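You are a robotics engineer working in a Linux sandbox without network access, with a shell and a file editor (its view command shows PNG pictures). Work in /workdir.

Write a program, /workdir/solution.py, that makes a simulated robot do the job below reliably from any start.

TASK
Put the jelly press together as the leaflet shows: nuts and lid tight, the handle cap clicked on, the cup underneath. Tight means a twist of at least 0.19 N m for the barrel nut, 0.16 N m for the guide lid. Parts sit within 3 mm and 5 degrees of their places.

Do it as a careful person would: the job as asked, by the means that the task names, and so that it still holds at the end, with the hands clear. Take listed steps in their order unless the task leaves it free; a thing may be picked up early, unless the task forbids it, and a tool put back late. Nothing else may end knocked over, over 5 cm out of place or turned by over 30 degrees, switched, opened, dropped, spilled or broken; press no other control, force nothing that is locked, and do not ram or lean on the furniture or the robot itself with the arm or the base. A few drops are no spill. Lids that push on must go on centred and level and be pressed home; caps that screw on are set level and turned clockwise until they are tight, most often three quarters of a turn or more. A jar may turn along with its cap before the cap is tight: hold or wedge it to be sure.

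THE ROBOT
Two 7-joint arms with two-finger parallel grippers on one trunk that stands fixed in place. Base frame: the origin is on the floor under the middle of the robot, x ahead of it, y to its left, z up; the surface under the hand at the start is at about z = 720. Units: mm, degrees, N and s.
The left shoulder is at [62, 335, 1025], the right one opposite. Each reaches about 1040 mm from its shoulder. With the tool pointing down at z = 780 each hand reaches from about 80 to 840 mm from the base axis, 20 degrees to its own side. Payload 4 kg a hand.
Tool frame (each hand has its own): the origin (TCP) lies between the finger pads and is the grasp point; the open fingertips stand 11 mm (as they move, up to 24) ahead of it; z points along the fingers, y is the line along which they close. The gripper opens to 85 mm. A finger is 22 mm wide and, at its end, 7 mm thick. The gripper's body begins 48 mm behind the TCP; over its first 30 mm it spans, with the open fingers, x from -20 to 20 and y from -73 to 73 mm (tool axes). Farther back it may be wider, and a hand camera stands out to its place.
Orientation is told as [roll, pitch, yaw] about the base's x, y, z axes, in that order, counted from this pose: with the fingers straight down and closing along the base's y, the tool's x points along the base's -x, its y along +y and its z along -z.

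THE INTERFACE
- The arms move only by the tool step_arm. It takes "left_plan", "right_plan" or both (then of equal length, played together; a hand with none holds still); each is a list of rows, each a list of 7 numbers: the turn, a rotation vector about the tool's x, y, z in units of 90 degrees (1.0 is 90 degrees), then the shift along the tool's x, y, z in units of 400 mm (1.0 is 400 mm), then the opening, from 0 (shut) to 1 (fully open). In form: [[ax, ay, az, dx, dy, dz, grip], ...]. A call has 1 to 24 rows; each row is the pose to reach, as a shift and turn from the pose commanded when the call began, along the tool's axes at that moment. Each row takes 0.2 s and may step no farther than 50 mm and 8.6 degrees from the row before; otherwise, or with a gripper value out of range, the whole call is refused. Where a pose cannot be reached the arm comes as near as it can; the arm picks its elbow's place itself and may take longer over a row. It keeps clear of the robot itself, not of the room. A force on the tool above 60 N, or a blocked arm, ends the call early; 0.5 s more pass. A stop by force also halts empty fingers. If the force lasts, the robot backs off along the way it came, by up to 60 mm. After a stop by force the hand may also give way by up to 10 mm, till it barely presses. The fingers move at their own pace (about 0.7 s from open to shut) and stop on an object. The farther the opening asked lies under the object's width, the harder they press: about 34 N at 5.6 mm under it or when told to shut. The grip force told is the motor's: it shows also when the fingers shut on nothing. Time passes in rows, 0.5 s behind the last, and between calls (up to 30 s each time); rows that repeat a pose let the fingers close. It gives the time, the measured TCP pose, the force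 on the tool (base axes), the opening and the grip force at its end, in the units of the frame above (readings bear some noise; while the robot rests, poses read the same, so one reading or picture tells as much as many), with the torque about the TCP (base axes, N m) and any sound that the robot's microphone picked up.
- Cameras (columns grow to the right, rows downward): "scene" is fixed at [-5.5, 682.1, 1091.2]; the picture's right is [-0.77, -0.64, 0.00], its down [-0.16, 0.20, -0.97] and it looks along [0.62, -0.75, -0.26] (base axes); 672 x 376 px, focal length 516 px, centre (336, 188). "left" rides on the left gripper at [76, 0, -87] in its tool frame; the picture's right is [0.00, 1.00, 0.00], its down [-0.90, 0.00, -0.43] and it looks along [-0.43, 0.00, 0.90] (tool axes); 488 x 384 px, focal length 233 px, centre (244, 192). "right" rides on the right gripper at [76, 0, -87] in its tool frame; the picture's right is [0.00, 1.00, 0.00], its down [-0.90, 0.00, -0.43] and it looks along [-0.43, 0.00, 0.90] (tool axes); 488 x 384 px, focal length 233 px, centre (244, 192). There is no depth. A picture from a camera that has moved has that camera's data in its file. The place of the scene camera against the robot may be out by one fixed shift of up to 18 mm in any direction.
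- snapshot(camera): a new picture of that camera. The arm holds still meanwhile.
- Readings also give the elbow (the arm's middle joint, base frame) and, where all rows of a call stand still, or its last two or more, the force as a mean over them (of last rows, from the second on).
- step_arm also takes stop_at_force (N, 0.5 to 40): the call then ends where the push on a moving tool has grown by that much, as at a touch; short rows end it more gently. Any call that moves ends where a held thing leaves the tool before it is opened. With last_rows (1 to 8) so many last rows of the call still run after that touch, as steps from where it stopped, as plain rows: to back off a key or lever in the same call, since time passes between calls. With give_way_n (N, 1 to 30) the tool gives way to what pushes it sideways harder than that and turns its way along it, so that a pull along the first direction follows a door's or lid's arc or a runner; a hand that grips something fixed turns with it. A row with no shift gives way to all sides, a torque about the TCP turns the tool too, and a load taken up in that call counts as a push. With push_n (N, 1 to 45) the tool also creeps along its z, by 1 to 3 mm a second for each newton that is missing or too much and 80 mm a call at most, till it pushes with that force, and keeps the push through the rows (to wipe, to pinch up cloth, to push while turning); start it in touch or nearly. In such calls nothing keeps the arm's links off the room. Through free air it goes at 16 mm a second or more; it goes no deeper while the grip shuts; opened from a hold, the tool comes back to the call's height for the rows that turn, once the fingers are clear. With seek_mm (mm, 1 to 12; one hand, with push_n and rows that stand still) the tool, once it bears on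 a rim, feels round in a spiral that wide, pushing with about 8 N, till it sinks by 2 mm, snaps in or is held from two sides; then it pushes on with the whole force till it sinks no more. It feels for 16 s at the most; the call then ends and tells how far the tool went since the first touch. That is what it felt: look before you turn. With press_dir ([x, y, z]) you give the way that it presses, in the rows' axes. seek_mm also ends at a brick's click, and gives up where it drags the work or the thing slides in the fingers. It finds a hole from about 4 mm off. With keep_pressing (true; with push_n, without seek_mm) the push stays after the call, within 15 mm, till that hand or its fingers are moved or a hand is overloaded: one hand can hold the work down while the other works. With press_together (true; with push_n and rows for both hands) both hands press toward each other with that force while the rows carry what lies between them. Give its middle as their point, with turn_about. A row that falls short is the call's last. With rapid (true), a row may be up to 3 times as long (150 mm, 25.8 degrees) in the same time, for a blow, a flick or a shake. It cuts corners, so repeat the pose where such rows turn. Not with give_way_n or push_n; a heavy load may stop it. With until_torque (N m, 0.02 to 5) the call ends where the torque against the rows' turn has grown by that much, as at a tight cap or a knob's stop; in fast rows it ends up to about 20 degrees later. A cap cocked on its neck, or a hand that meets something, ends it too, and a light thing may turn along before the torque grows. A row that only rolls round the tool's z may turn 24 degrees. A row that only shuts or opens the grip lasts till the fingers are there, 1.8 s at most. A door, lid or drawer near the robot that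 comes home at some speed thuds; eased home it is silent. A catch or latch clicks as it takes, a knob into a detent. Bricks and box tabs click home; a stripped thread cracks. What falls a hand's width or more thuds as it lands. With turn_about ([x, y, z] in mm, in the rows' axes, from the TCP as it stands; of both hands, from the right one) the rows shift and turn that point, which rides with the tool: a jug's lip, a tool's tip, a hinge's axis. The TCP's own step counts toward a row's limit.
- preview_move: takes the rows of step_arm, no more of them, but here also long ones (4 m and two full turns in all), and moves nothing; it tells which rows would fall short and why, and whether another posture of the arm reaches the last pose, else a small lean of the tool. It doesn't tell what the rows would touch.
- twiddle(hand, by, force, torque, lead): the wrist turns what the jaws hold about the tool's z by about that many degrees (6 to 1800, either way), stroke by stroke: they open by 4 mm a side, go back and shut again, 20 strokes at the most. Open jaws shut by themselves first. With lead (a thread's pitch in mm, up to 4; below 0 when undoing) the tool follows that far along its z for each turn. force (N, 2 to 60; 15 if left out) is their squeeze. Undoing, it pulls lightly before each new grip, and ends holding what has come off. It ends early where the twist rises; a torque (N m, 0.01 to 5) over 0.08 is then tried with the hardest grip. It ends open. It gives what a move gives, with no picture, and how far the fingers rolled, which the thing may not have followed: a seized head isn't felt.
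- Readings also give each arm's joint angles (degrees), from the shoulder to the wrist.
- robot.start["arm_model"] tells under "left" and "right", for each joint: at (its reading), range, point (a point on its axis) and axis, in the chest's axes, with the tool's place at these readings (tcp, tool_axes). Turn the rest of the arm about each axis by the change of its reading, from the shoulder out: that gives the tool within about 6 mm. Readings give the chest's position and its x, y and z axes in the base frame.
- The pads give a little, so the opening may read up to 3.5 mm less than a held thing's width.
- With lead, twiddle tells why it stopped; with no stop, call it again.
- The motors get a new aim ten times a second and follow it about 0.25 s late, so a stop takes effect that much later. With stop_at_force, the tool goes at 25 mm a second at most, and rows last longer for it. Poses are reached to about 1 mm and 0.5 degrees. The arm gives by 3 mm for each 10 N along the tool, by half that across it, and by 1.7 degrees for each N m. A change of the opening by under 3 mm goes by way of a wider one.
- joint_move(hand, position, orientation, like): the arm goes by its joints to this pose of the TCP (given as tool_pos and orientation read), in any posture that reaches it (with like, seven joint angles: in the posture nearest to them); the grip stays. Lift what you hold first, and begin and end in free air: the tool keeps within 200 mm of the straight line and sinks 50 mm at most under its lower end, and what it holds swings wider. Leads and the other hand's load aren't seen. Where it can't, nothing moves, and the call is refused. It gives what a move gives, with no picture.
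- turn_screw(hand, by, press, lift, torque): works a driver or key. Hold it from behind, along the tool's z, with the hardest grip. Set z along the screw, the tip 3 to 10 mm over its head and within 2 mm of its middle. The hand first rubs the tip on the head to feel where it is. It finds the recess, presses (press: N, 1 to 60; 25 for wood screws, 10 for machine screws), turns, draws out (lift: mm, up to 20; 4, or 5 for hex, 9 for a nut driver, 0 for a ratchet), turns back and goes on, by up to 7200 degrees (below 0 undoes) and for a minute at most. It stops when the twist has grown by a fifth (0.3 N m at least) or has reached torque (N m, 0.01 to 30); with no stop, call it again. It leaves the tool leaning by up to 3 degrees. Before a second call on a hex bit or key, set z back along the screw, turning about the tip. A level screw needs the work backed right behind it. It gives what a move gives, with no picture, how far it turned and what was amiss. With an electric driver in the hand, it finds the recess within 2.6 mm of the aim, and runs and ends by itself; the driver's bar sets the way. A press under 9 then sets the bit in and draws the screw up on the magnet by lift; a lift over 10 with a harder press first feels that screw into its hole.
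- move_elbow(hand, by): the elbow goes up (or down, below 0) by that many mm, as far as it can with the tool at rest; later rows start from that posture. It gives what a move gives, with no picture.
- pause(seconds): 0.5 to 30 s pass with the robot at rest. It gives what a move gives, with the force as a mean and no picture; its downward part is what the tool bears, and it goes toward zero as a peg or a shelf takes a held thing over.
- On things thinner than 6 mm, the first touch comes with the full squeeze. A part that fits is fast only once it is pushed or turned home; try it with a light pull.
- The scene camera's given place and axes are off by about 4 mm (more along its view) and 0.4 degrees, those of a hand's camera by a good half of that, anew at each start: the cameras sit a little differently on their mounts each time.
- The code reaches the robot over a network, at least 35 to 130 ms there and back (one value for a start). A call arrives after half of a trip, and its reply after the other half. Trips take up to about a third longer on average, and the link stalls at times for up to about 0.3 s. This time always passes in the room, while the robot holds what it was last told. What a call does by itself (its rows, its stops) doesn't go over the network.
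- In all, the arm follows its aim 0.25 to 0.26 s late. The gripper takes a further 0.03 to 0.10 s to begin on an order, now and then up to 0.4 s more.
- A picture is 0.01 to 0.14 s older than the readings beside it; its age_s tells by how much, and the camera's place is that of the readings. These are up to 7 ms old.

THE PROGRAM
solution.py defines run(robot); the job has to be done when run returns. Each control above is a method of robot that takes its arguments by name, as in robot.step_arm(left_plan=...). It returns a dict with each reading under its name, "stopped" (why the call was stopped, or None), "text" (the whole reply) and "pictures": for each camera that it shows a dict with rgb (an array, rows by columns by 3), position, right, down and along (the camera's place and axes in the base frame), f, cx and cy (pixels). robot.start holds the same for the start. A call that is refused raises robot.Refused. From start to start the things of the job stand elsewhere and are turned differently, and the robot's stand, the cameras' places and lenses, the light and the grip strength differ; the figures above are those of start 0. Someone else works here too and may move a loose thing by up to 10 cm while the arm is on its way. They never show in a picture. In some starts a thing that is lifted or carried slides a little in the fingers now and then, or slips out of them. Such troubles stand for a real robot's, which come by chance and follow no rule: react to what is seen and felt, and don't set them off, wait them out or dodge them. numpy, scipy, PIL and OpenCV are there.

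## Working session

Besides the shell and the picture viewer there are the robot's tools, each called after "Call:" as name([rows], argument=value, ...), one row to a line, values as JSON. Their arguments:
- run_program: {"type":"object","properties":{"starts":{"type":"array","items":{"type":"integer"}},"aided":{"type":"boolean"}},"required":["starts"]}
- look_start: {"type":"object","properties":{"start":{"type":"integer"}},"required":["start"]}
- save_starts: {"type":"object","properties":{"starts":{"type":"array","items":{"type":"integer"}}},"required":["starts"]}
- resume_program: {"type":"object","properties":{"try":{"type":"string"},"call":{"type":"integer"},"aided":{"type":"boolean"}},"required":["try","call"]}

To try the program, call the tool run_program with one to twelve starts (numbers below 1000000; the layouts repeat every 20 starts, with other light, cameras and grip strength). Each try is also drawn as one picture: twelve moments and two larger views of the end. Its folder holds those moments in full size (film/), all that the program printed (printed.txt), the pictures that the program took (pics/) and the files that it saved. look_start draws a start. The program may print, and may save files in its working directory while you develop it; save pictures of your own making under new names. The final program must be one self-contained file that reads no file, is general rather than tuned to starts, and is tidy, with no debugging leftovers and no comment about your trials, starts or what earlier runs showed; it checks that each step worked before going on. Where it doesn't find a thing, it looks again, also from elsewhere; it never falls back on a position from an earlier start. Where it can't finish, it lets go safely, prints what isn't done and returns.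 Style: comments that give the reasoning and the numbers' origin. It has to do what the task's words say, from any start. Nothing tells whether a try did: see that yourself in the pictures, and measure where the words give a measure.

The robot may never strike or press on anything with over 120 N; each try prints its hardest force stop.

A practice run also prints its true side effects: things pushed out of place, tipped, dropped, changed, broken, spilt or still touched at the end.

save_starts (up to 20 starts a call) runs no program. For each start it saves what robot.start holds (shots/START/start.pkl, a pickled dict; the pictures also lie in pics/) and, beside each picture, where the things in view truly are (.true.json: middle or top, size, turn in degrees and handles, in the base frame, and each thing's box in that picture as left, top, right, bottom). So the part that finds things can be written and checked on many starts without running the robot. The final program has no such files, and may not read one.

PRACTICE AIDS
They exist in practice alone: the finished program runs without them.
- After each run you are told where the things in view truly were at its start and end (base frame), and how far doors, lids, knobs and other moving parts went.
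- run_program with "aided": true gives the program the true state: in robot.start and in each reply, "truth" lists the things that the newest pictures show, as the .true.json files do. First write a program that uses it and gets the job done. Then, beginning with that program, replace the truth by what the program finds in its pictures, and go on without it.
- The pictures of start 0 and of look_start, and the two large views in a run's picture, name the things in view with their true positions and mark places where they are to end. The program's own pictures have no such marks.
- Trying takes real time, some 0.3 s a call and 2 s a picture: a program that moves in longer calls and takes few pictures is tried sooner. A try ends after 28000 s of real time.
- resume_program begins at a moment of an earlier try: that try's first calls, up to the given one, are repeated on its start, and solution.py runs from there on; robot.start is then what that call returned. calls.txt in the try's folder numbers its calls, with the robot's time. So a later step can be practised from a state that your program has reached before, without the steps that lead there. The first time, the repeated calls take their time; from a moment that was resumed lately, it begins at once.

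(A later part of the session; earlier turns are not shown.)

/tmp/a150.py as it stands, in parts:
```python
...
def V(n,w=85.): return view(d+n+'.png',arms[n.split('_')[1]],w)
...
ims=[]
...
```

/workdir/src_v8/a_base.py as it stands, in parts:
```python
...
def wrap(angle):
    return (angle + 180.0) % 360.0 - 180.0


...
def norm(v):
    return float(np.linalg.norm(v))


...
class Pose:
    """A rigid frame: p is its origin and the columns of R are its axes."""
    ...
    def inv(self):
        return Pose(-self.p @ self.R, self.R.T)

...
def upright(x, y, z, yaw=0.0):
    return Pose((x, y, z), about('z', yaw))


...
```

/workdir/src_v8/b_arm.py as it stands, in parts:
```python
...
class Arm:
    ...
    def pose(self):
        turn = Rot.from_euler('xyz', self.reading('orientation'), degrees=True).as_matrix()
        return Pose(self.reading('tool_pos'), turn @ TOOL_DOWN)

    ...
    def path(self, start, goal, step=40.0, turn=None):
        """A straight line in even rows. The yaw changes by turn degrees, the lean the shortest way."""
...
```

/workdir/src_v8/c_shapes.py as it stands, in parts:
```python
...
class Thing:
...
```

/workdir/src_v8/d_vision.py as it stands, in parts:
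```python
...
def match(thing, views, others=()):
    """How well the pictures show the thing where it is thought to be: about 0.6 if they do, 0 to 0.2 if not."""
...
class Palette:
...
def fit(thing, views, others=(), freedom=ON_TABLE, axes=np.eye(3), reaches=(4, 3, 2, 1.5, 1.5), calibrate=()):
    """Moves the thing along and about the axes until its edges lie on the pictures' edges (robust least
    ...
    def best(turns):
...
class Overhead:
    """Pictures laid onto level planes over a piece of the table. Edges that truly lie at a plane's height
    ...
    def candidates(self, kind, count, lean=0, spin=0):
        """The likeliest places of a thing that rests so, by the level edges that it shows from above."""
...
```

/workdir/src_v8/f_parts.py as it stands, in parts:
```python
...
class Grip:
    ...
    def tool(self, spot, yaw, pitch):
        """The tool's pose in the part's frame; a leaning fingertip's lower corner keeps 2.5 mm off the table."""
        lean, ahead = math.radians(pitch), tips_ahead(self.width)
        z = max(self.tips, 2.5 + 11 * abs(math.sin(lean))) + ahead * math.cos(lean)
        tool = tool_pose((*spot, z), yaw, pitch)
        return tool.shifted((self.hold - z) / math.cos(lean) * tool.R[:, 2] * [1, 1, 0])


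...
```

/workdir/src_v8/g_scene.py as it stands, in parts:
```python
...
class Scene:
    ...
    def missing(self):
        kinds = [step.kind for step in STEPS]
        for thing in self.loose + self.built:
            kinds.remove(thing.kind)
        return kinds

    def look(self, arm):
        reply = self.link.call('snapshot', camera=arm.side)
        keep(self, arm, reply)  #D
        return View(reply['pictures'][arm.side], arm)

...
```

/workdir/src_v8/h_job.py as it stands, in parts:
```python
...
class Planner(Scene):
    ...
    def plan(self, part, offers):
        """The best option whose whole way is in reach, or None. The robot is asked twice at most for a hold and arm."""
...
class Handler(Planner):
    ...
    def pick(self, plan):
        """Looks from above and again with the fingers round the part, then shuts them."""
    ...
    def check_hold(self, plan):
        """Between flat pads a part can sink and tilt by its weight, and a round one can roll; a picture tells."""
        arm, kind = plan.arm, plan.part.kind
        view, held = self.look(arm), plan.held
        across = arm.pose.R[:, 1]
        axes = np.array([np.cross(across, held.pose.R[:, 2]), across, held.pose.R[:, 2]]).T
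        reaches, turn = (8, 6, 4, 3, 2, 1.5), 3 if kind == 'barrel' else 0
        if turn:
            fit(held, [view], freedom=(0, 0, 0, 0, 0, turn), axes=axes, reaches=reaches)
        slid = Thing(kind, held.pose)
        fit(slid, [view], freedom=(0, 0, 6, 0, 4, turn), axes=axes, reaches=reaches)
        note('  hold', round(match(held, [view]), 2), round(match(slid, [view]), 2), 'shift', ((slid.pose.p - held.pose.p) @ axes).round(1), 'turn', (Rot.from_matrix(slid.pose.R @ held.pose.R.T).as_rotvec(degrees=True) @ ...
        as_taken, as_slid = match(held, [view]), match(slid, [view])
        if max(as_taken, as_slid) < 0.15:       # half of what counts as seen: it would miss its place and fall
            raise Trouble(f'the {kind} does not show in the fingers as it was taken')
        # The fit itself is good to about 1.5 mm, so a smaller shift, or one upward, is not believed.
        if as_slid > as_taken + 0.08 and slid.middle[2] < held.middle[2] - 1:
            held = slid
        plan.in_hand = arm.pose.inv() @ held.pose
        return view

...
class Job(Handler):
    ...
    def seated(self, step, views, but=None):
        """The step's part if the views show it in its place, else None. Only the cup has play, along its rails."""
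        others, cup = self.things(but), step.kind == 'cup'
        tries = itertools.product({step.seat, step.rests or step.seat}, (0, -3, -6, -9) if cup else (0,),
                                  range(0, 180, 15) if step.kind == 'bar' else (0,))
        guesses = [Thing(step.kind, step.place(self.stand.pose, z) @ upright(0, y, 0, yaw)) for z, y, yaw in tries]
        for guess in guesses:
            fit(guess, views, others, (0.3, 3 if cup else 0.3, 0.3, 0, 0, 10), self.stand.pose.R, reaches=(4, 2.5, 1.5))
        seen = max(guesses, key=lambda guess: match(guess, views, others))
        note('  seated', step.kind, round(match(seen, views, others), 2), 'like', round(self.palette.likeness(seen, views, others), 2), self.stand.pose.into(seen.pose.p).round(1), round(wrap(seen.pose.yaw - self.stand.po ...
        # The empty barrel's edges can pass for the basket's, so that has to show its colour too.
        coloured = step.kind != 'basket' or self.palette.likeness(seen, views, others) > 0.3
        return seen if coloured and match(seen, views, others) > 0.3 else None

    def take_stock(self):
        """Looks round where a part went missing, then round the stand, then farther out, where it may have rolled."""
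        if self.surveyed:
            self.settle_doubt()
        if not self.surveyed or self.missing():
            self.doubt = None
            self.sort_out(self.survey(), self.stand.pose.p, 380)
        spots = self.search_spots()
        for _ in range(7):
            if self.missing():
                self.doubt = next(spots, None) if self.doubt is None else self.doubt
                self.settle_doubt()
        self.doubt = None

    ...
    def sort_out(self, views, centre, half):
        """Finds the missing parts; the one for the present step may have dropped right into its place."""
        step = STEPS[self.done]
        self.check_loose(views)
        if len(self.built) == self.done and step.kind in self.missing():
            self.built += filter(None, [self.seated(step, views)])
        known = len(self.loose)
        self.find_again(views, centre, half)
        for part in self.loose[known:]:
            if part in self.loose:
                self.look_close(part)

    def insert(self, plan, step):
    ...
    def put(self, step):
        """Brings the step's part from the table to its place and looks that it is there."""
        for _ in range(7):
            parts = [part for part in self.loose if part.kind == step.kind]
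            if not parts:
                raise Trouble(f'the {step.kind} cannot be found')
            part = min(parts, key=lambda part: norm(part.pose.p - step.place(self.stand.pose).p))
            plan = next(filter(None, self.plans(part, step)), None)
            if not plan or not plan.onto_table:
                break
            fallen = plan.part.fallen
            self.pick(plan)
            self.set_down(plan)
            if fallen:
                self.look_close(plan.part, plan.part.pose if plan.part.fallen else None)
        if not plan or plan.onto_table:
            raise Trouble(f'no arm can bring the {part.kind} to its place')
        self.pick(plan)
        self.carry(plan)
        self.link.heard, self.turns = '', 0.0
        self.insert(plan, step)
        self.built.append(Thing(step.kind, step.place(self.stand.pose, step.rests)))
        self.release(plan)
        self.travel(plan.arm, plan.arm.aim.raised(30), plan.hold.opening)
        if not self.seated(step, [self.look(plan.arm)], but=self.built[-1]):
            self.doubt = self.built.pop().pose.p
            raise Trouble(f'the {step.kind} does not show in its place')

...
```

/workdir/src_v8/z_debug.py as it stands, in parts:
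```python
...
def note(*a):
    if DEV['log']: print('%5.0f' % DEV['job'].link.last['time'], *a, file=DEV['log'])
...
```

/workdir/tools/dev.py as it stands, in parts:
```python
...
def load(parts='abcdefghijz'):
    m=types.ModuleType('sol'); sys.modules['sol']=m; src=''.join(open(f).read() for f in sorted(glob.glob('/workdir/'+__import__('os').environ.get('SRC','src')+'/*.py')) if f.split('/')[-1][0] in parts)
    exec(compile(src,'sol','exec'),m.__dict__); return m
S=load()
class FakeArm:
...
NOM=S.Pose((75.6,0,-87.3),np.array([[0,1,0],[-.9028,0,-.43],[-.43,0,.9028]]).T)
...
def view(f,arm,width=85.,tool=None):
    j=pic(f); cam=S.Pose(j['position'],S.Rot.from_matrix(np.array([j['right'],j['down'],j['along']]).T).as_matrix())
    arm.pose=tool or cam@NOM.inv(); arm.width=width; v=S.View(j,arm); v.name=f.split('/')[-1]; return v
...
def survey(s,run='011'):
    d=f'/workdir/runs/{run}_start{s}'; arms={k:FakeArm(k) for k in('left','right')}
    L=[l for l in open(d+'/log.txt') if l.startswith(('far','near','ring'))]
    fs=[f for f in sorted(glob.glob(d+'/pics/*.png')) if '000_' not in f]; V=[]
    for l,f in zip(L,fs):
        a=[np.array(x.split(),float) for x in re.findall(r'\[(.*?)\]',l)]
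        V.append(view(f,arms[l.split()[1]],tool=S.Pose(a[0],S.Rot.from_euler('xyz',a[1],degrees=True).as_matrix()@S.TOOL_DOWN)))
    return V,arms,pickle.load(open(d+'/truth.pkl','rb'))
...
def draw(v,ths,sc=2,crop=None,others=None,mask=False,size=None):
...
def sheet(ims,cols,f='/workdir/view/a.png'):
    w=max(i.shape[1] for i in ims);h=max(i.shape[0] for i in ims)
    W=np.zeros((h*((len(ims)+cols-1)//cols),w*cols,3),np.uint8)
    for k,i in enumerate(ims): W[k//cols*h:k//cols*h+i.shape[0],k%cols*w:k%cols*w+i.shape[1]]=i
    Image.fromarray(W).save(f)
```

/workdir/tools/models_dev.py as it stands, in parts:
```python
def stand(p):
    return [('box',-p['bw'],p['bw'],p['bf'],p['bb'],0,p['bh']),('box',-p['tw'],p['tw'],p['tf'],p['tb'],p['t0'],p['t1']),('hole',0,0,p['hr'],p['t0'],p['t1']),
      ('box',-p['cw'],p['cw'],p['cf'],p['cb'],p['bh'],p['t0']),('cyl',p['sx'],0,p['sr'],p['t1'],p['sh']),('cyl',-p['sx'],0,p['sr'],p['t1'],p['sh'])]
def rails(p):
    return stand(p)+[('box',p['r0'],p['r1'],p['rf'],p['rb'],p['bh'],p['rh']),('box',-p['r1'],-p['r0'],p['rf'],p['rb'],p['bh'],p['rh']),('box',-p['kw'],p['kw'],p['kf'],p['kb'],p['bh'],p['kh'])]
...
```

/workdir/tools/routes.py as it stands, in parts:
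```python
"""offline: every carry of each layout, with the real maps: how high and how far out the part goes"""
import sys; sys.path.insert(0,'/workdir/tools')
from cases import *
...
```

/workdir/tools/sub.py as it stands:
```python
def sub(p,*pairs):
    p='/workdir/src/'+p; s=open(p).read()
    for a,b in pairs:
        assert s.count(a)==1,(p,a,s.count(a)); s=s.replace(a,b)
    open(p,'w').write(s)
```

View /workdir/view/a.png

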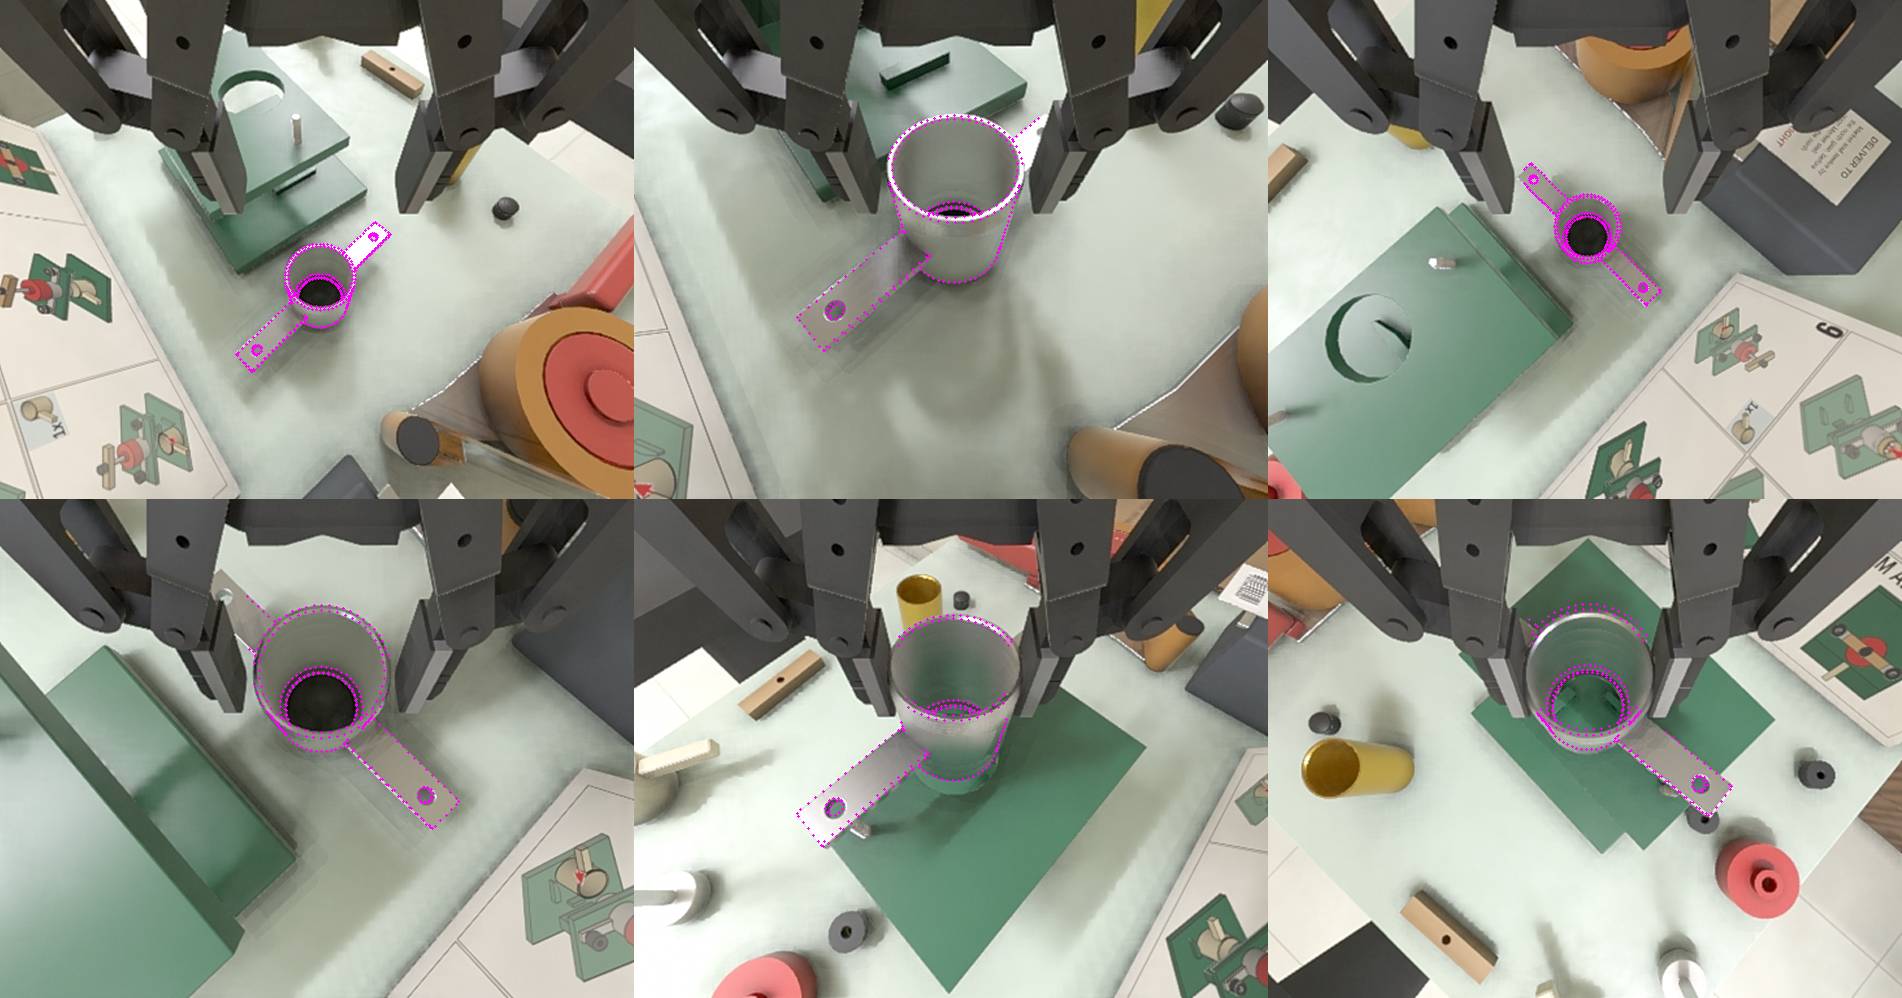

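```bash
cd /workdir && export OMP_NUM_THREADS=1 OPENBLAS_NUM_THREADS=1 && cat > /tmp/b150.py <<'E'
exec(open('/tmp/a150.py').read().split("for n,w in (('063")[0])
Rot=S.Rot; ims=[]
for a,b,p0,y0 in (('103_left','108_left',(596.5,116.1),6.8),('172_left','177_left',(599.3,119.1),-2.1)):
    va=V(a,63); part=S.Thing('barrel',S.upright(*p0,720,y0)); ih=va.tool.inv()@part.pose; print('in hand',ih.p.round(1)); ih.p[1]=0
    v=V(b,50); tool=v.tool
    held=S.Thing('barrel',tool@ih); h0=held.pose
    across=tool.R[:,1]; axes=np.array([np.cross(across,held.pose.R[:,2]),across,held.pose.R[:,2]]).T
    def show(n,t): print(n,round(S.match(t,[v]),2),'shift',((t.pose.p-h0.p)@axes).round(1),'turn',(Rot.from_matrix(t.pose.R@h0.R.T).as_rotvec(degrees=True)@axes).round(1))
    show('as taken',held)
    reaches=(8,6,4,3,2,1.5)
    S.fit(held,[v],freedom=(0,0,0,0,0,3),axes=axes,reaches=reaches); show('turned',held)
    slid=S.Thing('barrel',held.pose); S.fit(slid,[v],freedom=(0,0,6,0,4,3),axes=axes,reaches=reaches); show('slid',slid)
    ims.append(draw(v,[held],crop=30,size=450)); ims.append(draw(v,[slid],crop=30,size=450))
    out=[]
    for dz in (0,-4,-8):
      for tilt in (-6,0,6):
        for dy in (-6,0,6):
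            t=S.Thing('barrel',S.Pose(h0.p+axes@(0,0,dz),Rot.from_rotvec(axes@(0,tilt,dy),degrees=True).as_matrix()@h0.R))
            S.fit(t,[v],freedom=(3,1,6,1,6,6),axes=axes,reaches=reaches); out.append((S.match(t,[v]),t))
    out.sort(key=lambda t:-t[0])
    for m,t in out[:27:4]: show('free',t)
    ims.append(draw(v,[out[0][1]],crop=30,size=450))
sheet(ims,3)
E
python3 /tmp/b150.py
```

```text
stand [551.1 -25.8 720. ] -92.88 0.6878912442951496 [array([ 0.54,  1.05,  1.3 ,  0.16,  0.46, -0.23]), array([-1.02,  0.68, -0.54, -0.04,  0.15, -0.17])]
in hand [-0.2  0.1 58. ]
as taken 0.53 shift [0. 0. 0.] turn [ 0.  0. -0.]
turned 0.55 shift [0. 0. 0.] turn [ 0.   0.  -1.1]
slid 0.53 shift [ 0.6 -0.  -0.6] turn [ 0.  -1.1 -1.8]
free 0.57 shift [ 0.8  0.6 -1.3] turn [ 0.2  0.5 -0.4]
free 0.56 shift [ 0.8  0.3 -1.2] turn [-0.4  0.2 -0.9]
free 0.55 shift [ 0.7  0.2 -1.1] turn [-0.5  0.2 -0.9]
free 0.45 shift [ 0.7 -0.7  0.5] turn [-0.9 -3.2 -2.9]
free 0.36 shift [ 0.7 -0.2 -1.2] turn [-0.7  0.3  4.6]
free 0.31 shift [-0.5 -0.3 -1.5] turn [ -1.3   2.7 -10.7]
free 0.2 shift [-0.2 -0.1 -5.3] turn [-0.7 -5.3 -6.3]
in hand [-17.5  -0.5  54.9]
as taken 0.37 shift [0. 0. 0.] turn [-0.  0.  0.]
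turned 0.37 shift [0. 0. 0.] turn [-0.   0.   0.2]
slid 0.47 shift [-0.4 -0.  -4.7] turn [0.  0.8 0.6]
free 0.68 shift [-1.1  0.6 -2. ] turn [ 0.9 -0.7  7.1]
free 0.67 shift [-1.2  0.6 -1.6] turn [0.5 1.3 6.3]
free 0.67 shift [-1.2  0.5 -1.5] turn [0.4 1.3 6.3]
free 0.51 shift [-1.1  0.5 -2.1] turn [ 0.8 -0.6  1.4]
free 0.46 shift [-1.1  0.5 -2. ] turn [ 0.3  1.2 -4.2]
free 0.46 shift [-1.   0.6 -2.3] turn [0.7 1.1 0.5]
free 0.42 shift [-1.2  0.4 -1.9] turn [ 0.6 -2.7 -6.7]
```

View /workdir/view/a.png

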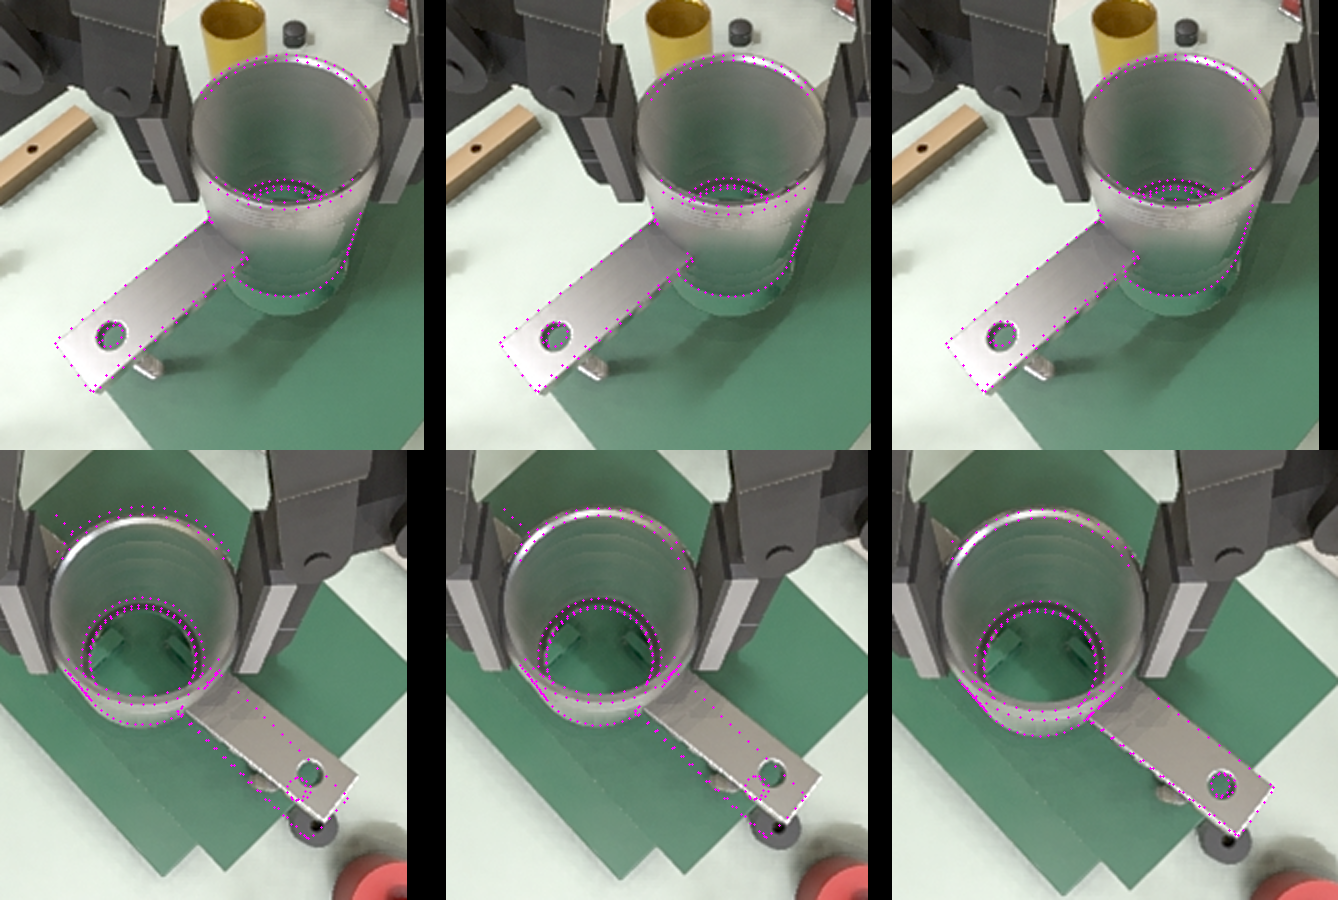

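```bash
cd /workdir && export OMP_NUM_THREADS=1 OPENBLAS_NUM_THREADS=1 && ls runs | cut -d_ -f1 | uniq -c | tr '\n' ';' && cat > tools/barrels.py <<'E'
"""Replays the barrel's hold and seat checks from several starting turns on the pictures of earlier runs."""
import sys; sys.path.insert(0,'/workdir/tools')
from dev import *
import os
Rot=S.Rot
def one(d):
    arms={k:FakeArm(k) for k in('left','right')}
    fs=[f for f in sorted(glob.glob(d+'/pics/*.png')) if '000_' not in f and 'scene' not in f][:60]
    def V(f,w=85.): return view(f,arms[f.split('_')[-1][:-4]],w)
    def tool(f):
        j=json.load(open(f[:-4]+'.json')); return S.Pose(j['position'],Rot.from_matrix(np.array([j['right'],j['down'],j['along']]).T).as_matrix())@NOM.inv()
    first=[V(f) for f in fs[:12]]
    c=S.Overhead(first[:4],720,(520,50),360).candidates('stand',4)
    for s in c: S.fit(s,first[:4],reaches=(8,6,4,3,2))
    st=max(c,key=lambda s:S.match(s,first[:4])); S.fit(st,first,reaches=(6,4,3,2,1.5),calibrate=list(arms.values()))
    T=[tool(f) for f in fs]
    for i in range(12,len(fs)-2):
        if T[i].p[2]<790 and S.norm((T[i+1].p-st.pose.p)[:2])<30: break
    else: return print(d,'none')
    low=V(fs[i],63); p=T[i].out((0,0,0))+T[i].R[:,2]*(T[i].p[2]-768)/-T[i].R[2,2]
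    G=[S.Thing('barrel',S.upright(*p[:2],720,T[i].yaw+90+y)) for y in range(-45,46,15)]+[S.Thing('barrel',S.upright(*p[:2],720,T[i].yaw+y)) for y in range(-45,46,15)]
    for g in G: S.fit(g,[low],reaches=(5,3,2,1.5))
    part=max(G,key=lambda g:S.match(g,[low])); ih=T[i].inv()@part.pose; ih.p[1]=0
    v=V(fs[i+1],50); h0=v.tool@ih; across=v.tool.R[:,1]; axes=np.array([np.cross(across,h0.R[:,2]),across,h0.R[:,2]]).T
    out=[]
    for y in range(-20,21,4):
        g=S.Thing('barrel',h0@S.upright(0,0,0,y)); S.fit(g,[v],freedom=(0,0,0,0,0,3),axes=axes,reaches=(8,6,4,3,2,1.5))
        out.append((round(S.match(g,[v]),2),round((h0.inv()@g.pose).yaw,1),y))
    zero=[o for o in out if o[2]==0][0]; best=max(out); other=max(o for o in out if abs(o[1]-zero[1])>2)
    txt=f'{d[5:]:14s} low {S.match(part,[low]):.2f} hold zero {zero[:2]} best {best[:2]} other {other[:2]}'
    v=V(fs[i+2],63); out=[]
    if S.norm((v.tool.p-st.pose.p)[:2])<40 and v.tool.p[2]<935:
        for y in range(0,180,5):
            g=S.Thing('barrel',st.pose@S.upright(0,0,72,y)); S.fit(g,[v],[st],(0.3,0.3,0.3,0,0,10),st.pose.R,reaches=(4,2.5,1.5))
            out.append((round(S.match(g,[v],[st]),2),round(S.wrap(2*(g.pose.yaw-st.pose.yaw))/2,1)))
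        txt+=f' | seat on {max(o for o in out if abs(o[1])<5)} off {max(o for o in out if abs(o[1])>=5)}'
    print(txt,flush=True)
for d in sys.argv[1:]:
    try: one(d)
    except Exception as e: print(d,'ERR',repr(e)[:80],flush=True)
E
(timeout 560 python3 tools/barrels.py runs/032_* runs/030_* runs/028_* > /tmp/b1.txt &  timeout 560 python3 tools/barrels.py runs/031_* runs/029_* runs/027_* > /tmp/b2.txt; wait); cat /tmp/b1.txt /tmp/b2.txt
```

```text
      1 002;      1 003;      1 004;      1 005;      1 006;      1 007;      1 008;      1 009;     12 011;      1 012;      1 013;      1 014;      4 015;     12 016;      1 017;     12 018;      1 019;     12 020;     12 021;     12 022;     12 023;      1 024;     12 025;     12 026;      1 027;      8 028;     12 029;     12 030;     12 031;     12 032;032_start148   low 0.61 hold zero (0.55, -0.8) best (0.55, -0.8) other (0.35, -16.4) | seat on (0.66, 0.7) off (0.48, -26.3)
032_start149   low 0.55 hold zero (0.55, -0.2) best (0.55, -0.1) other (0.38, 10.2) | seat on (0.61, -0.0) off (0.47, 23.5)
032_start150   low 0.64 hold zero (0.55, -1.0) best (0.55, -1.0) other (0.35, -11.3)
032_start151   low 0.59 hold zero (0.63, -0.3) best (0.63, -0.3) other (0.5, 19.6) | seat on (0.7, -0.2) off (0.54, 5.0)
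032_start152   low 0.58 hold zero (0.5, -0.1) best (0.5, -0.1) other (0.31, -11.6) | seat on (0.61, 0.1) off (0.42, 54.0)
032_start153   low 0.51 hold zero (0.5, 0.4) best (0.5, 0.4) other (0.29, 10.7) | seat on (0.57, -0.3) off (0.4, -60.7)
032_start154   low 0.48 hold zero (0.5, 0.4) best (0.5, 0.4) other (0.3, 6.7) | seat on (0.56, -0.0) off (0.39, -44.3)
032_start155   low 0.47 hold zero (0.47, -0.2) best (0.47, -0.2) other (0.27, 17.8) | seat on (0.55, 0.4) off (0.38, 53.5)
032_start156   low 0.46 hold zero (0.5, -0.2) best (0.5, -0.2) other (0.33, -13.4) | seat on (0.59, -0.5) off (0.43, 54.1)
032_start157   low 0.48 hold zero (0.3, -0.3) best (0.3, -0.2) other (0.12, 15.5) | seat on (0.53, 0.4) off (0.35, 50.1)
032_start158   low 0.47 hold zero (0.48, 0.8) best (0.48, 0.8) other (0.29, 11.2) | seat on (0.54, 0.5) off (0.38, 5.1)
032_start159   low 0.55 hold zero (0.56, -0.3) best (0.56, -0.3) other (0.38, -4.9) | seat on (0.66, 0.4) off (0.46, -15.7)
030_start124   low 0.49 hold zero (0.41, -0.5) best (0.43, 0.3) other (0.27, 11.3) | seat on (0.58, 0.1) off (0.39, -50.0)
030_start125   low 0.55 hold zero (0.5, 0.0) best (0.5, 0.0) other (0.29, -5.1) | seat on (0.63, 0.1) off (0.42, 58.1)
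030_start126   low 0.54 hold zero (0.51, -0.6) best (0.53, -0.2) other (0.32, 17.3) | seat on (0.6, -0.2) off (0.4, -5.7)
030_start127   low 0.54 hold zero (0.53, 0.3) best (0.53, 0.3) other (0.33, 10.7) | seat on (0.59, -0.3) off (0.42, 52.8)
030_start128   low 0.56 hold zero (0.5, -0.1) best (0.5, 0.2) other (0.32, -4.8) | seat on (0.58, 0.7) off (0.39, 89.4)
030_start129   low 0.41 hold zero (0.44, 0.0) best (0.44, 0.0) other (0.31, 17.6) | seat on (0.44, -0.3) off (0.31, 5.7)
030_start130   low 0.63 hold zero (0.54, -1.0) best (0.54, -1.0) other (0.35, -16.7) | seat on (0.61, -0.1) off (0.4, -9.3)
030_start131   low 0.57 hold zero (0.58, -0.3) best (0.59, -0.3) other (0.46, 14.5) | seat on (0.7, 0.2) off (0.53, 40.2)
030_start132   low 0.51 hold zero (0.49, 0.3) best (0.49, 0.4) other (0.28, -10.9) | seat on (0.56, -0.0) off (0.39, -53.7)
030_start133   low 0.51 hold zero (0.51, 0.2) best (0.51, 0.2) other (0.31, 10.8) | seat on (0.58, -0.0) off (0.41, -45.6)
030_start134   low 0.47 hold zero (0.45, 0.3) best (0.45, 0.3) other (0.26, 21.1) | seat on (0.49, 0.1) off (0.33, -5.7)
030_start135   low 0.53 hold zero (0.42, -0.7) best (0.44, 0.4) other (0.24, 10.7) | seat on (0.52, 0.6) off (0.36, -43.7)
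runs/028_start212 none
runs/028_start213 none
runs/028_start214 none
runs/028_start215 none
runs/028_start216 none
runs/028_start217 none
runs/028_start218 none
runs/028_start219 none
031_start136   low 0.39 hold zero (0.32, 0.2) best (0.32, 15.9) other (0.32, 15.9) | seat on (0.56, 0.4) off (0.41, 52.1)
031_start137   low 0.50 hold zero (0.45, -0.6) best (0.45, -0.6) other (0.28, 10.9) | seat on (0.55, 0.1) off (0.38, -50.5)
031_start138   low 0.49 hold zero (0.31, 0.1) best (0.31, 0.1) other (0.13, 5.4) | seat on (0.52, 0.1) off (0.35, 58.7)
031_start139   low 0.49 hold zero (0.46, 0.3) best (0.46, 0.3) other (0.28, -10.1) | seat on (0.66, -0.3) off (0.46, 62.1)
031_start140   low 0.51 hold zero (0.46, -0.1) best (0.48, 0.2) other (0.3, 11.2) | seat on (0.57, 0.3) off (0.36, 61.5)
031_start141   low 0.53 hold zero (0.56, -0.5) best (0.56, 0.4) other (0.36, 19.3) | seat on (0.69, 0.0) off (0.46, 5.6)
031_start142   low 0.52 hold zero (0.51, 1.0) best (0.51, 1.0) other (0.42, -1.2) | seat on (0.69, -0.7) off (0.49, 25.6)
031_start143   low 0.53 hold zero (0.37, -0.3) best (0.37, -0.3) other (0.14, -5.0) | seat on (0.55, -0.2) off (0.36, 55.4)
031_start144   low 0.48 hold zero (0.5, -1.0) best (0.5, -1.0) other (0.3, 10.3) | seat on (0.53, 0.7) off (0.35, -44.4)
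031_start145   low 0.52 hold zero (0.47, -0.8) best (0.47, -0.8) other (0.27, 9.7) | seat on (0.51, -0.4) off (0.38, 53.8)
031_start146   low 0.55 hold zero (0.52, -0.1) best (0.52, -0.1) other (0.32, 17.7) | seat on (0.58, -0.7) off (0.4, 34.4)
031_start147   low 0.48 hold zero (0.5, 0.1) best (0.5, 0.1) other (0.32, 10.6) | seat on (0.56, -0.3) off (0.38, -51.8)
029_start112   low 0.58 hold zero (0.52, -0.1) best (0.52, -0.1) other (0.29, 10.4) | seat on (0.59, 0.2) off (0.41, 62.3)
029_start113   low 0.53 hold zero (0.49, -0.1) best (0.49, 0.6) other (0.28, 11.0) | seat on (0.51, -0.4) off (0.36, -43.6)
029_start114   low 0.47 hold zero (0.49, -0.3) best (0.5, 0.5) other (0.3, 11.0) | seat on (0.53, -0.1) off (0.37, -48.9)
029_start115   low 0.52 hold zero (0.52, 0.7) best (0.52, 0.7) other (0.29, 11.1) | seat on (0.54, -0.1) off (0.35, -53.4)
029_start116   low 0.48 hold zero (0.48, -0.2) best (0.48, -0.2) other (0.29, -15.9) | seat on (0.57, 0.4) off (0.42, 55.6)
029_start117   low 0.56 hold zero (0.56, 0.2) best (0.56, 0.2) other (0.35, 6.0) | seat on (0.65, -0.5) off (0.4, -8.9)
029_start118   low 0.49 hold zero (0.42, 0.0) best (0.42, 0.1) other (0.22, 11.0) | seat on (0.55, 0.1) off (0.38, 5.0)
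runs/029_start119 none
029_start120   low 0.54 hold zero (0.51, 0.1) best (0.51, 0.1) other (0.34, 10.9) | seat on (0.6, 0.1) off (0.4, -44.4)
029_start121   low 0.51 hold zero (0.55, -0.5) best (0.55, 0.4) other (0.39, 12.4) | seat on (0.68, -0.1) off (0.49, -5.1)
029_start122   low 0.47 hold zero (0.48, 1.1) best (0.48, 1.1) other (0.38, 11.6) | seat on (0.67, -0.5) off (0.48, 26.0)
029_start123   low 0.53 hold zero (0.33, -0.0) best (0.33, 0.0) other (0.12, 10.5) | seat on (0.56, 0.1) off (0.36, 49.6)
runs/027_start110 ERR TypeError("'float' object is not subscriptable")
```

```bash
cd /workdir && cmp solution.py old/solution_v8_final.py && diff -rq src src_v8; export OMP_NUM_THREADS=1 OPENBLAS_NUM_THREADS=1 && python3 - <<'E'
s=open('tools/barrels.py').read()
a=s.index("    out=[]\n    for y in range(-20"); b=s.index("for d in sys.argv")
s=s[:a]+'''    R=(8,6,4,3,2,1.5)
    def d_(g): return (round(S.match(g,[v]),2),((g.pose.p-h0.p)@axes).round(1).tolist(),(Rot.from_matrix(g.pose.R@h0.R.T).as_rotvec(degrees=True)@axes).round(1).tolist())
    H,L=[],[]
    for y in range(-16,17,4):
        g=S.Thing('barrel',h0@S.upright(0,0,0,y)); S.fit(g,[v],freedom=(0,0,0,0,0,3),axes=axes,reaches=R); H.append(g)
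        k=S.Thing('barrel',g.pose); S.fit(k,[v],freedom=(0,0,6,0,4,3),axes=axes,reaches=R); L.append(k)
    m=lambda g:S.match(g,[v])
    print(d[5:],'zero',d_(H[4]),'best',d_(max(H,key=m)),'slid0',d_(L[4]),'slid best',d_(max(L,key=m)),flush=True)
    IMS.extend([draw(v,[max(H,key=m)],crop=30,size=330),draw(v,[max(L,key=m)],crop=30,size=330)])
IMS=[]
'''+s[b:]+"\nsheet(IMS,4)\n"
open('/tmp/barrels2.py','w').write(s)
E
python3 /tmp/barrels2.py runs/031_start136 runs/031_start138 runs/032_start157 runs/029_start123
```

```text
031_start136 zero (0.32, [0.0, 0.0, 0.0], [0.0, 0.0, 0.2]) best (0.32, [0.0, 0.0, 0.0], [0.0, 0.0, 0.2]) slid0 (0.35, [-0.9, -0.0, -0.8], [0.0, 1.7, 0.3]) slid best (0.35, [-0.9, 0.0, -0.8], [0.0, 1.7, 2.3])
031_start138 zero (0.31, [0.0, 0.0, 0.0], [0.0, 0.0, 0.1]) best (0.31, [0.0, 0.0, 0.0], [0.0, 0.0, 0.1]) slid0 (0.47, [-0.3, -0.0, -5.8], [0.0, 0.6, 0.6]) slid best (0.47, [-0.3, -0.0, -5.8], [0.0, 0.6, 0.6])
032_start157 zero (0.3, [0.0, 0.0, 0.0], [0.0, -0.0, -0.3]) best (0.3, [0.0, 0.0, 0.0], [-0.0, -0.0, -0.2]) slid0 (0.49, [-0.3, -0.0, -5.9], [-0.0, 0.6, -0.5]) slid best (0.49, [-0.3, -0.0, -5.9], [-0.0, 0.6, -0.5])
029_start123 zero (0.33, [0.0, 0.0, 0.0], [0.0, 0.0, -0.0]) best (0.33, [0.0, 0.0, 0.0], [0.0, 0.0, -0.0]) slid0 (0.53, [-0.1, 0.0, -5.0], [-0.0, 0.3, 0.3]) slid best (0.53, [-0.1, 0.0, -5.0], [-0.0, 0.3, 0.3])
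```

View /workdir/view/a.png

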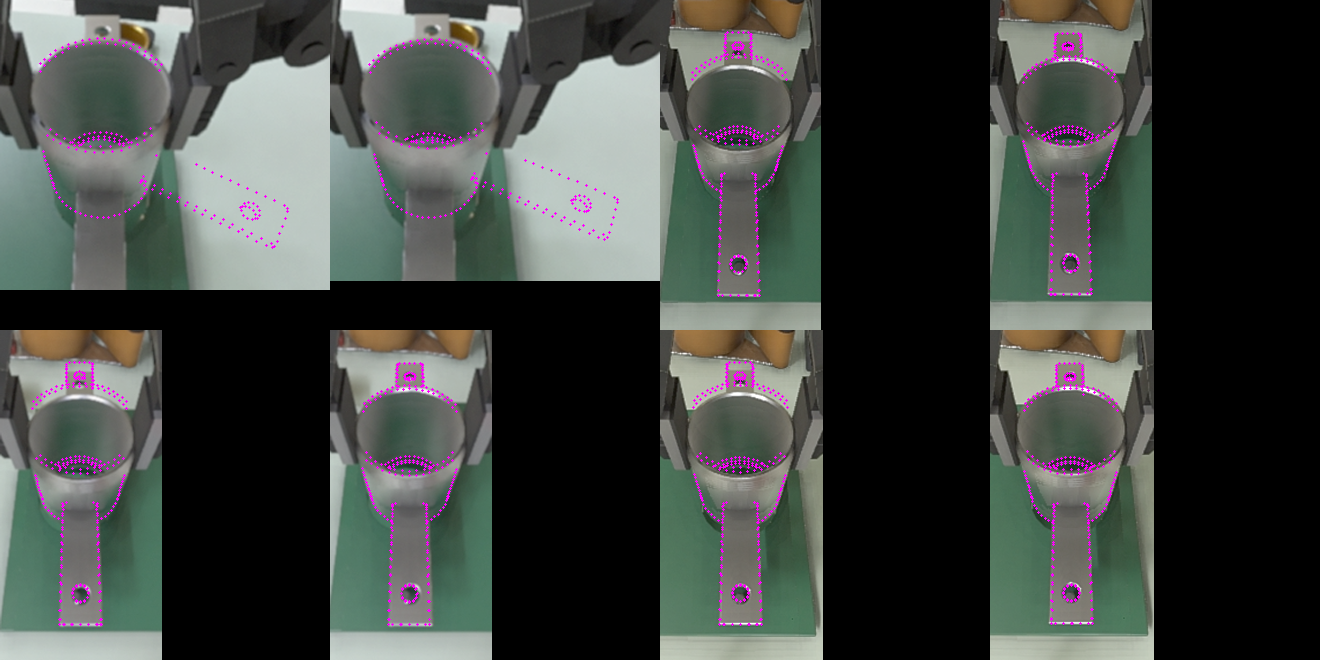

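```bash
cd /workdir && export OMP_NUM_THREADS=1 OPENBLAS_NUM_THREADS=1 && python3 - <<'E'
import sys; sys.path.insert(0,'tools')
from sub import sub
sub('h_job.py',
("""        if turn:
            fit(held, [view], freedom=(0, 0, 0, 0, 0, turn), axes=axes, reaches=reaches)
""",
"""        if turn:        # 8 pixels at the ear's hole are only some 4 degrees, so the fit starts from several turns
            rolled = [Thing(kind, held.pose @ upright(0, 0, 0, yaw)) for yaw in range(-16, 17, 4)]
            for guess in rolled:
                fit(guess, [view], freedom=(0, 0, 0, 0, 0, turn), axes=axes, reaches=reaches)
            held = max(rolled, key=lambda guess: match(guess, [view]))
"""),
("""        \"\"\"The step's part if the views show it in its place, else None. Only the cup has play, along its rails.\"\"\"
""",
"""        \"\"\"The step's part if the views show it in its place, else None. The cup has play along its rails, and
        the bar and the barrel may be turned any way.\"\"\"
"""),
("""                                  range(0, 180, 15) if step.kind == 'bar' else (0,))
""",
"""                                  range(0, 180, {'bar': 15, 'barrel': 5}.get(step.kind, 180)))
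"""),
("""    def take_stock(self):
""",
"""    def beside_studs(self, seen):
        \"\"\"The barrel sinks just as deep with its ears beside the studs. That takes a turn of 10 degrees or more
        (8.4 + 3 mm at 65), while with the studs in the ears' holes it has under 1.\"\"\"
        return seen.kind == 'barrel' and abs(wrap(2 * (seen.pose.yaw - self.stand.pose.yaw)) / 2) > 5

    def take_stock(self):
"""),
("""        if len(self.built) == self.done and step.kind in self.missing():
            self.built += filter(None, [self.seated(step, views)])
""",
"""        seen = len(self.built) == self.done and step.kind in self.missing() and self.seated(step, views)
        if seen:
            (self.loose if self.beside_studs(seen) else self.built).append(seen)
"""),
("""        if not self.seated(step, [self.look(plan.arm)], but=self.built[-1]):
""",
"""        seen = self.seated(step, [self.look(plan.arm)], but=self.built[-1])
        if not seen or self.beside_studs(seen):
"""))
E
cat src/x_inject.py; cat build.py; cat src/e_room.py | sed -n 1,60p
cat > /tmp/empty.py <<'E'
import sys; sys.path.insert(0,'/workdir/tools')
from dev import *
for d in sys.argv[1:]:
    arms={k:FakeArm(k) for k in('left','right')}
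    fs=[f for f in sorted(glob.glob(d+'/pics/*.png')) if '000_' not in f and 'scene' not in f][:12]
    first=[view(f,arms[f.split('_')[-1][:-4]]) for f in fs]
    c=S.Overhead(first[:4],720,(520,50),360).candidates('stand',4)
    for s in c: S.fit(s,first[:4],reaches=(8,6,4,3,2))
    st=max(c,key=lambda s:S.match(s,first[:4])); S.fit(st,first,reaches=(6,4,3,2,1.5),calibrate=list(arms.values()))
    r=[]
    for vs in (first[4:7],first[8:11],first[5:6],first[9:10]):
        G=[S.Thing('barrel',st.pose@S.upright(0,0,72,y)) for y in range(0,180,5)]
        for g in G: S.fit(g,vs,[st],(0.3,0.3,0.3,0,0,10),st.pose.R,reaches=(4,2.5,1.5))
        r.append(round(max(S.match(g,vs,[st]) for g in G),2))
    print(d[5:],'empty stand, best barrel match',r,flush=True)
E
(timeout 300 python3 /tmp/empty.py runs/032_start14[89] runs/032_start15[0-3] > /tmp/e1.txt & timeout 300 python3 /tmp/empty.py runs/032_start15[4-9] > /tmp/e2.txt; wait); cat /tmp/e1.txt /tmp/e2.txt
```

```text
# dev only: drops parts on purpose on the way, to try the recovery
def drop_on_way(job, plan, dice, lowest=30):
    arm = plan.arm
    route = job.carrying_way(plan, arm.aim)
    poses = [arm.within_reach(pose, REACH[1] + 5) for pose in arm.path(arm.aim, route[0], 22)] + route[1:]
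    fine, at = [], arm.aim
    for pose in poses:
        n = max(1, math.ceil(max(norm(pose.p - at.p) / 48, at.angle_to(pose) / 8.4)))
        fine += [blend(at, pose, (k + 1) / n) for k in range(n)]; at = pose
    high = [k for k, pose in enumerate(fine) if (pose @ plan.in_hand).p[2] > TABLE_Z + lowest] or [len(fine) - 1]
    k = min(int(dice.choice(high)) - 1, len(fine) - 1); k = max(k, 0)
    first = max(0, k - 12)
    if first: arm.play(fine[:first])
    rest = (fine[k:k + 4] + [fine[-1]] * 4)[:4]
    rows = arm.rows(fine[first:k], 0) + arm.rows(rest, min(85, plan.hold.width + 8))
    reply = job.link.call('step_arm', **{arm.side + '_plan': rows})
    arm.aim = arm.pose; arm.opening = min(85, plan.hold.width + 8)
    arm.grip(0)
    note('DROP', plan.part.kind, k, 'of', len(fine), 'from', job.stand.pose.into((fine[min(k + 1, len(fine) - 1)] @ plan.in_hand).p).round())


_carry, _init, _slide = Job.carry, Job.__init__, Job.slide_home
def init(self, robot):
    _init(self, robot)
    s = robot.start
    self.dice = np.random.default_rng(int(abs(s['left_tool_pos'][0] * 10 + s['right_wrist_force'][0] * 1000 + s['left_wrist_force'][1] * 100)) + SEED)
    self.drops = {0: 2, 3: 1, 4: 1, 6: 1, 5: self.dice.random() < .3, 8: self.dice.random() < .3, 1: self.dice.random() < .2, 7: self.dice.random() < .2}
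    self.short = self.dice.random() < 0.5
def carry(self, plan):
    if self.drops.get(self.done) and plan.part.kind == STEPS[self.done].kind and not plan.onto_table:
        self.drops[self.done] -= 1; drop_on_way(self, plan, self.dice); self.reset = True
        raise Trouble('dropped')
    _carry(self, plan)
def slide_home(self, plan):
    if self.short: note('NO SLIDE')
    else: _slide(self, plan)
_sort = Job.sort_out
class Floor(Exception): pass
def sort_out(self, *a):
    _sort(self, *a)
    if any(t['centre'][2] < 600 for k, v in DEV['truth'].items() if k in KIND for t in v): note('FLOOR'); raise Floor
_work = Job.work
def work(self):
    try: return _work(self)
    except Floor: print('floor'); return False
Job.carry, Job.__init__, Job.slide_home, Job.sort_out, Job.work = carry, init, slide_home, sort_out, work
SEED = 1
import glob, sys, re
final = 'final' in sys.argv
extra = [a for a in sys.argv[1:] if a.endswith('.py')]
files = sorted(f for f in glob.glob('/workdir/src/*.py') if f.split('/')[-1][0] in 'abcdefghij')
if not final: files += ['/workdir/src/z_debug.py'] + extra
src = ''.join(open(f).read() for f in files)
if final: src = ''.join(l for l in src.splitlines(True) if not l.rstrip().endswith('#D'))
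compile(src, 'solution.py', 'exec')
open('/workdir/solution.py', 'w').write(src); print(len(src.splitlines()), 'lines')


# ---------------------------------------------------------------- the room round the work

def feature_points(views):
    """Points on printed and patterned surfaces, from features that two views agree on."""
    sift, described, points = cv2.SIFT_create(contrastThreshold=0.02), [], [np.zeros((0, 3))]
    for view in views:
        keys, words = sift.detectAndCompute(cv2.cvtColor(view.rgb, cv2.COLOR_RGB2GRAY), view.free.astype(np.uint8))
        if len(keys) > 1:
            described.append((view.camera().p, view.rays(np.array([key.pt for key in keys]) - 0.25), words))
    for (a, rays_a, words_a), (b, rays_b, words_b) in itertools.combinations(described, 2):
        pairs = [(m.queryIdx, m.trainIdx) for m, rival in cv2.BFMatcher().knnMatch(words_a, words_b, k=2)
                 if m.distance < 0.8 * rival.distance]
        if pairs:
            u, v = (rays[list(at)] for rays, at in zip((rays_a, rays_b), zip(*pairs)))
            cos = np.minimum((u * v).sum(1), 0.9999)
            s = (u - cos[:, None] * v) @ (b - a) / (1 - cos ** 2)
            t = s * cos - v @ (b - a)
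            p, q = a + s[:, None] * u, b + t[:, None] * v
            crossing = (np.linalg.norm(p - q, axis=1) < 2.5) & (cos < math.cos(math.radians(12)))
            points.append((p + q)[crossing & (s > 80) & (t > 80) & (s < 800)] / 2)
    return np.vstack(points)


def find_leaflet(views):
    """The leaning plane that most features above the table lie on, as a frame on its foot line (x along
    the foot, y away behind it), with its slope and the features on it; None if there is none."""
    points = feature_points(views)
    points = points[(points[:, 2] > TABLE_Z + 15) & (points[:, 2] < TABLE_Z + 320)]
    on, dice = np.zeros(len(points), bool), np.random.default_rng(0)
    for _ in range(1500 if len(points) > 20 else 0):
        a, b, c = points[dice.choice(len(points), 3, replace=False)]
        normal = np.cross(b - a, c - a)
        if 0.1 * norm(normal) < abs(normal[2]) < 0.8 * norm(normal):
            on = max(on, np.abs((points - a) @ normal) < 2.5 * norm(normal), key=np.sum)
    if on.sum() < 20:
        return None
    points = points[on]
    normal = np.linalg.svd(points - points.mean(0), full_matrices=False)[2][2]
    normal *= np.sign(normal[2])
    slope = norm(normal[:2]) / normal[2]
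    foot = upright(*points.mean(0), math.degrees(math.atan2(normal[0], -normal[1])))
    return foot.shifted((TABLE_Z - foot.p[2]) * (UP + foot.R[:, 1] / slope)), slope, points


class Heights:
    """How high things reach (base z) over each 2 mm cell of the room ahead; 0 where the table is bare."""
    CELL, CORNER, COUNT = 2.0, np.array([0.0, -600.0]), 601

    def __init__(self, room=None, things=()):
        self.grid = np.zeros((self.COUNT, self.COUNT), np.float32) if room is None else room.grid.copy()
        self.grown = {}
        for thing in things:
            for solid in thing.shape.solids:
                points, patch = thing.pose.out(Shape.edges(solid, None)[0]), np.zeros_like(self.grid)
                fill_hull(patch, self.cells(points), points[:, 2].max())
                np.maximum(self.grid, patch, out=self.grid)

    def cells(self, points):
032_start148 empty stand, best barrel match [0.1, 0.09, 0.1, 0.1]
032_start149 empty stand, best barrel match [0.08, 0.07, 0.08, 0.07]
032_start150 empty stand, best barrel match [0.08, 0.09, 0.08, 0.1]
032_start151 empty stand, best barrel match [0.07, 0.07, 0.08, 0.09]
032_start152 empty stand, best barrel match [0.09, 0.08, 0.09, 0.12]
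032_start153 empty stand, best barrel match [0.07, 0.08, 0.08, 0.12]
032_start154 empty stand, best barrel match [0.08, 0.07, 0.1, 0.08]
032_start155 empty stand, best barrel match [0.08, 0.08, 0.08, 0.08]
032_start156 empty stand, best barrel match [0.1, 0.1, 0.08, 0.1]
032_start157 empty stand, best barrel match [0.1, 0.07, 0.1, 0.09]
032_start158 empty stand, best barrel match [0.07, 0.09, 0.08, 0.09]
032_start159 empty stand, best barrel match [0.07, 0.07, 0.08, 0.05]
```

```bash
cd /workdir && cat > src/x_skew.py <<'E'


# dev only: sets the barrel in with its ears beside the studs once, and stops after the first nut
_hold, _go = Job.check_hold, Job.go_on
def check_hold(self, plan):
    view = _hold(self, plan)
    if plan.part.kind == 'barrel' and not getattr(self, 'skewed', 0):
        self.skewed = [12, -12, 25, -13][int(abs(self.link.robot.start['left_tool_pos'][0] * 10)) % 4]
        plan.in_hand = plan.in_hand @ upright(0, 0, 0, self.skewed); note('SKEW', self.skewed); print('skewed by', self.skewed)
    return view
def go_on(self):
    return True if self.done == 2 else _go(self)
Job.check_hold, Job.go_on = check_hold, go_on
E
python3 build.py src/x_skew.py
```

```text
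1990 lines
```

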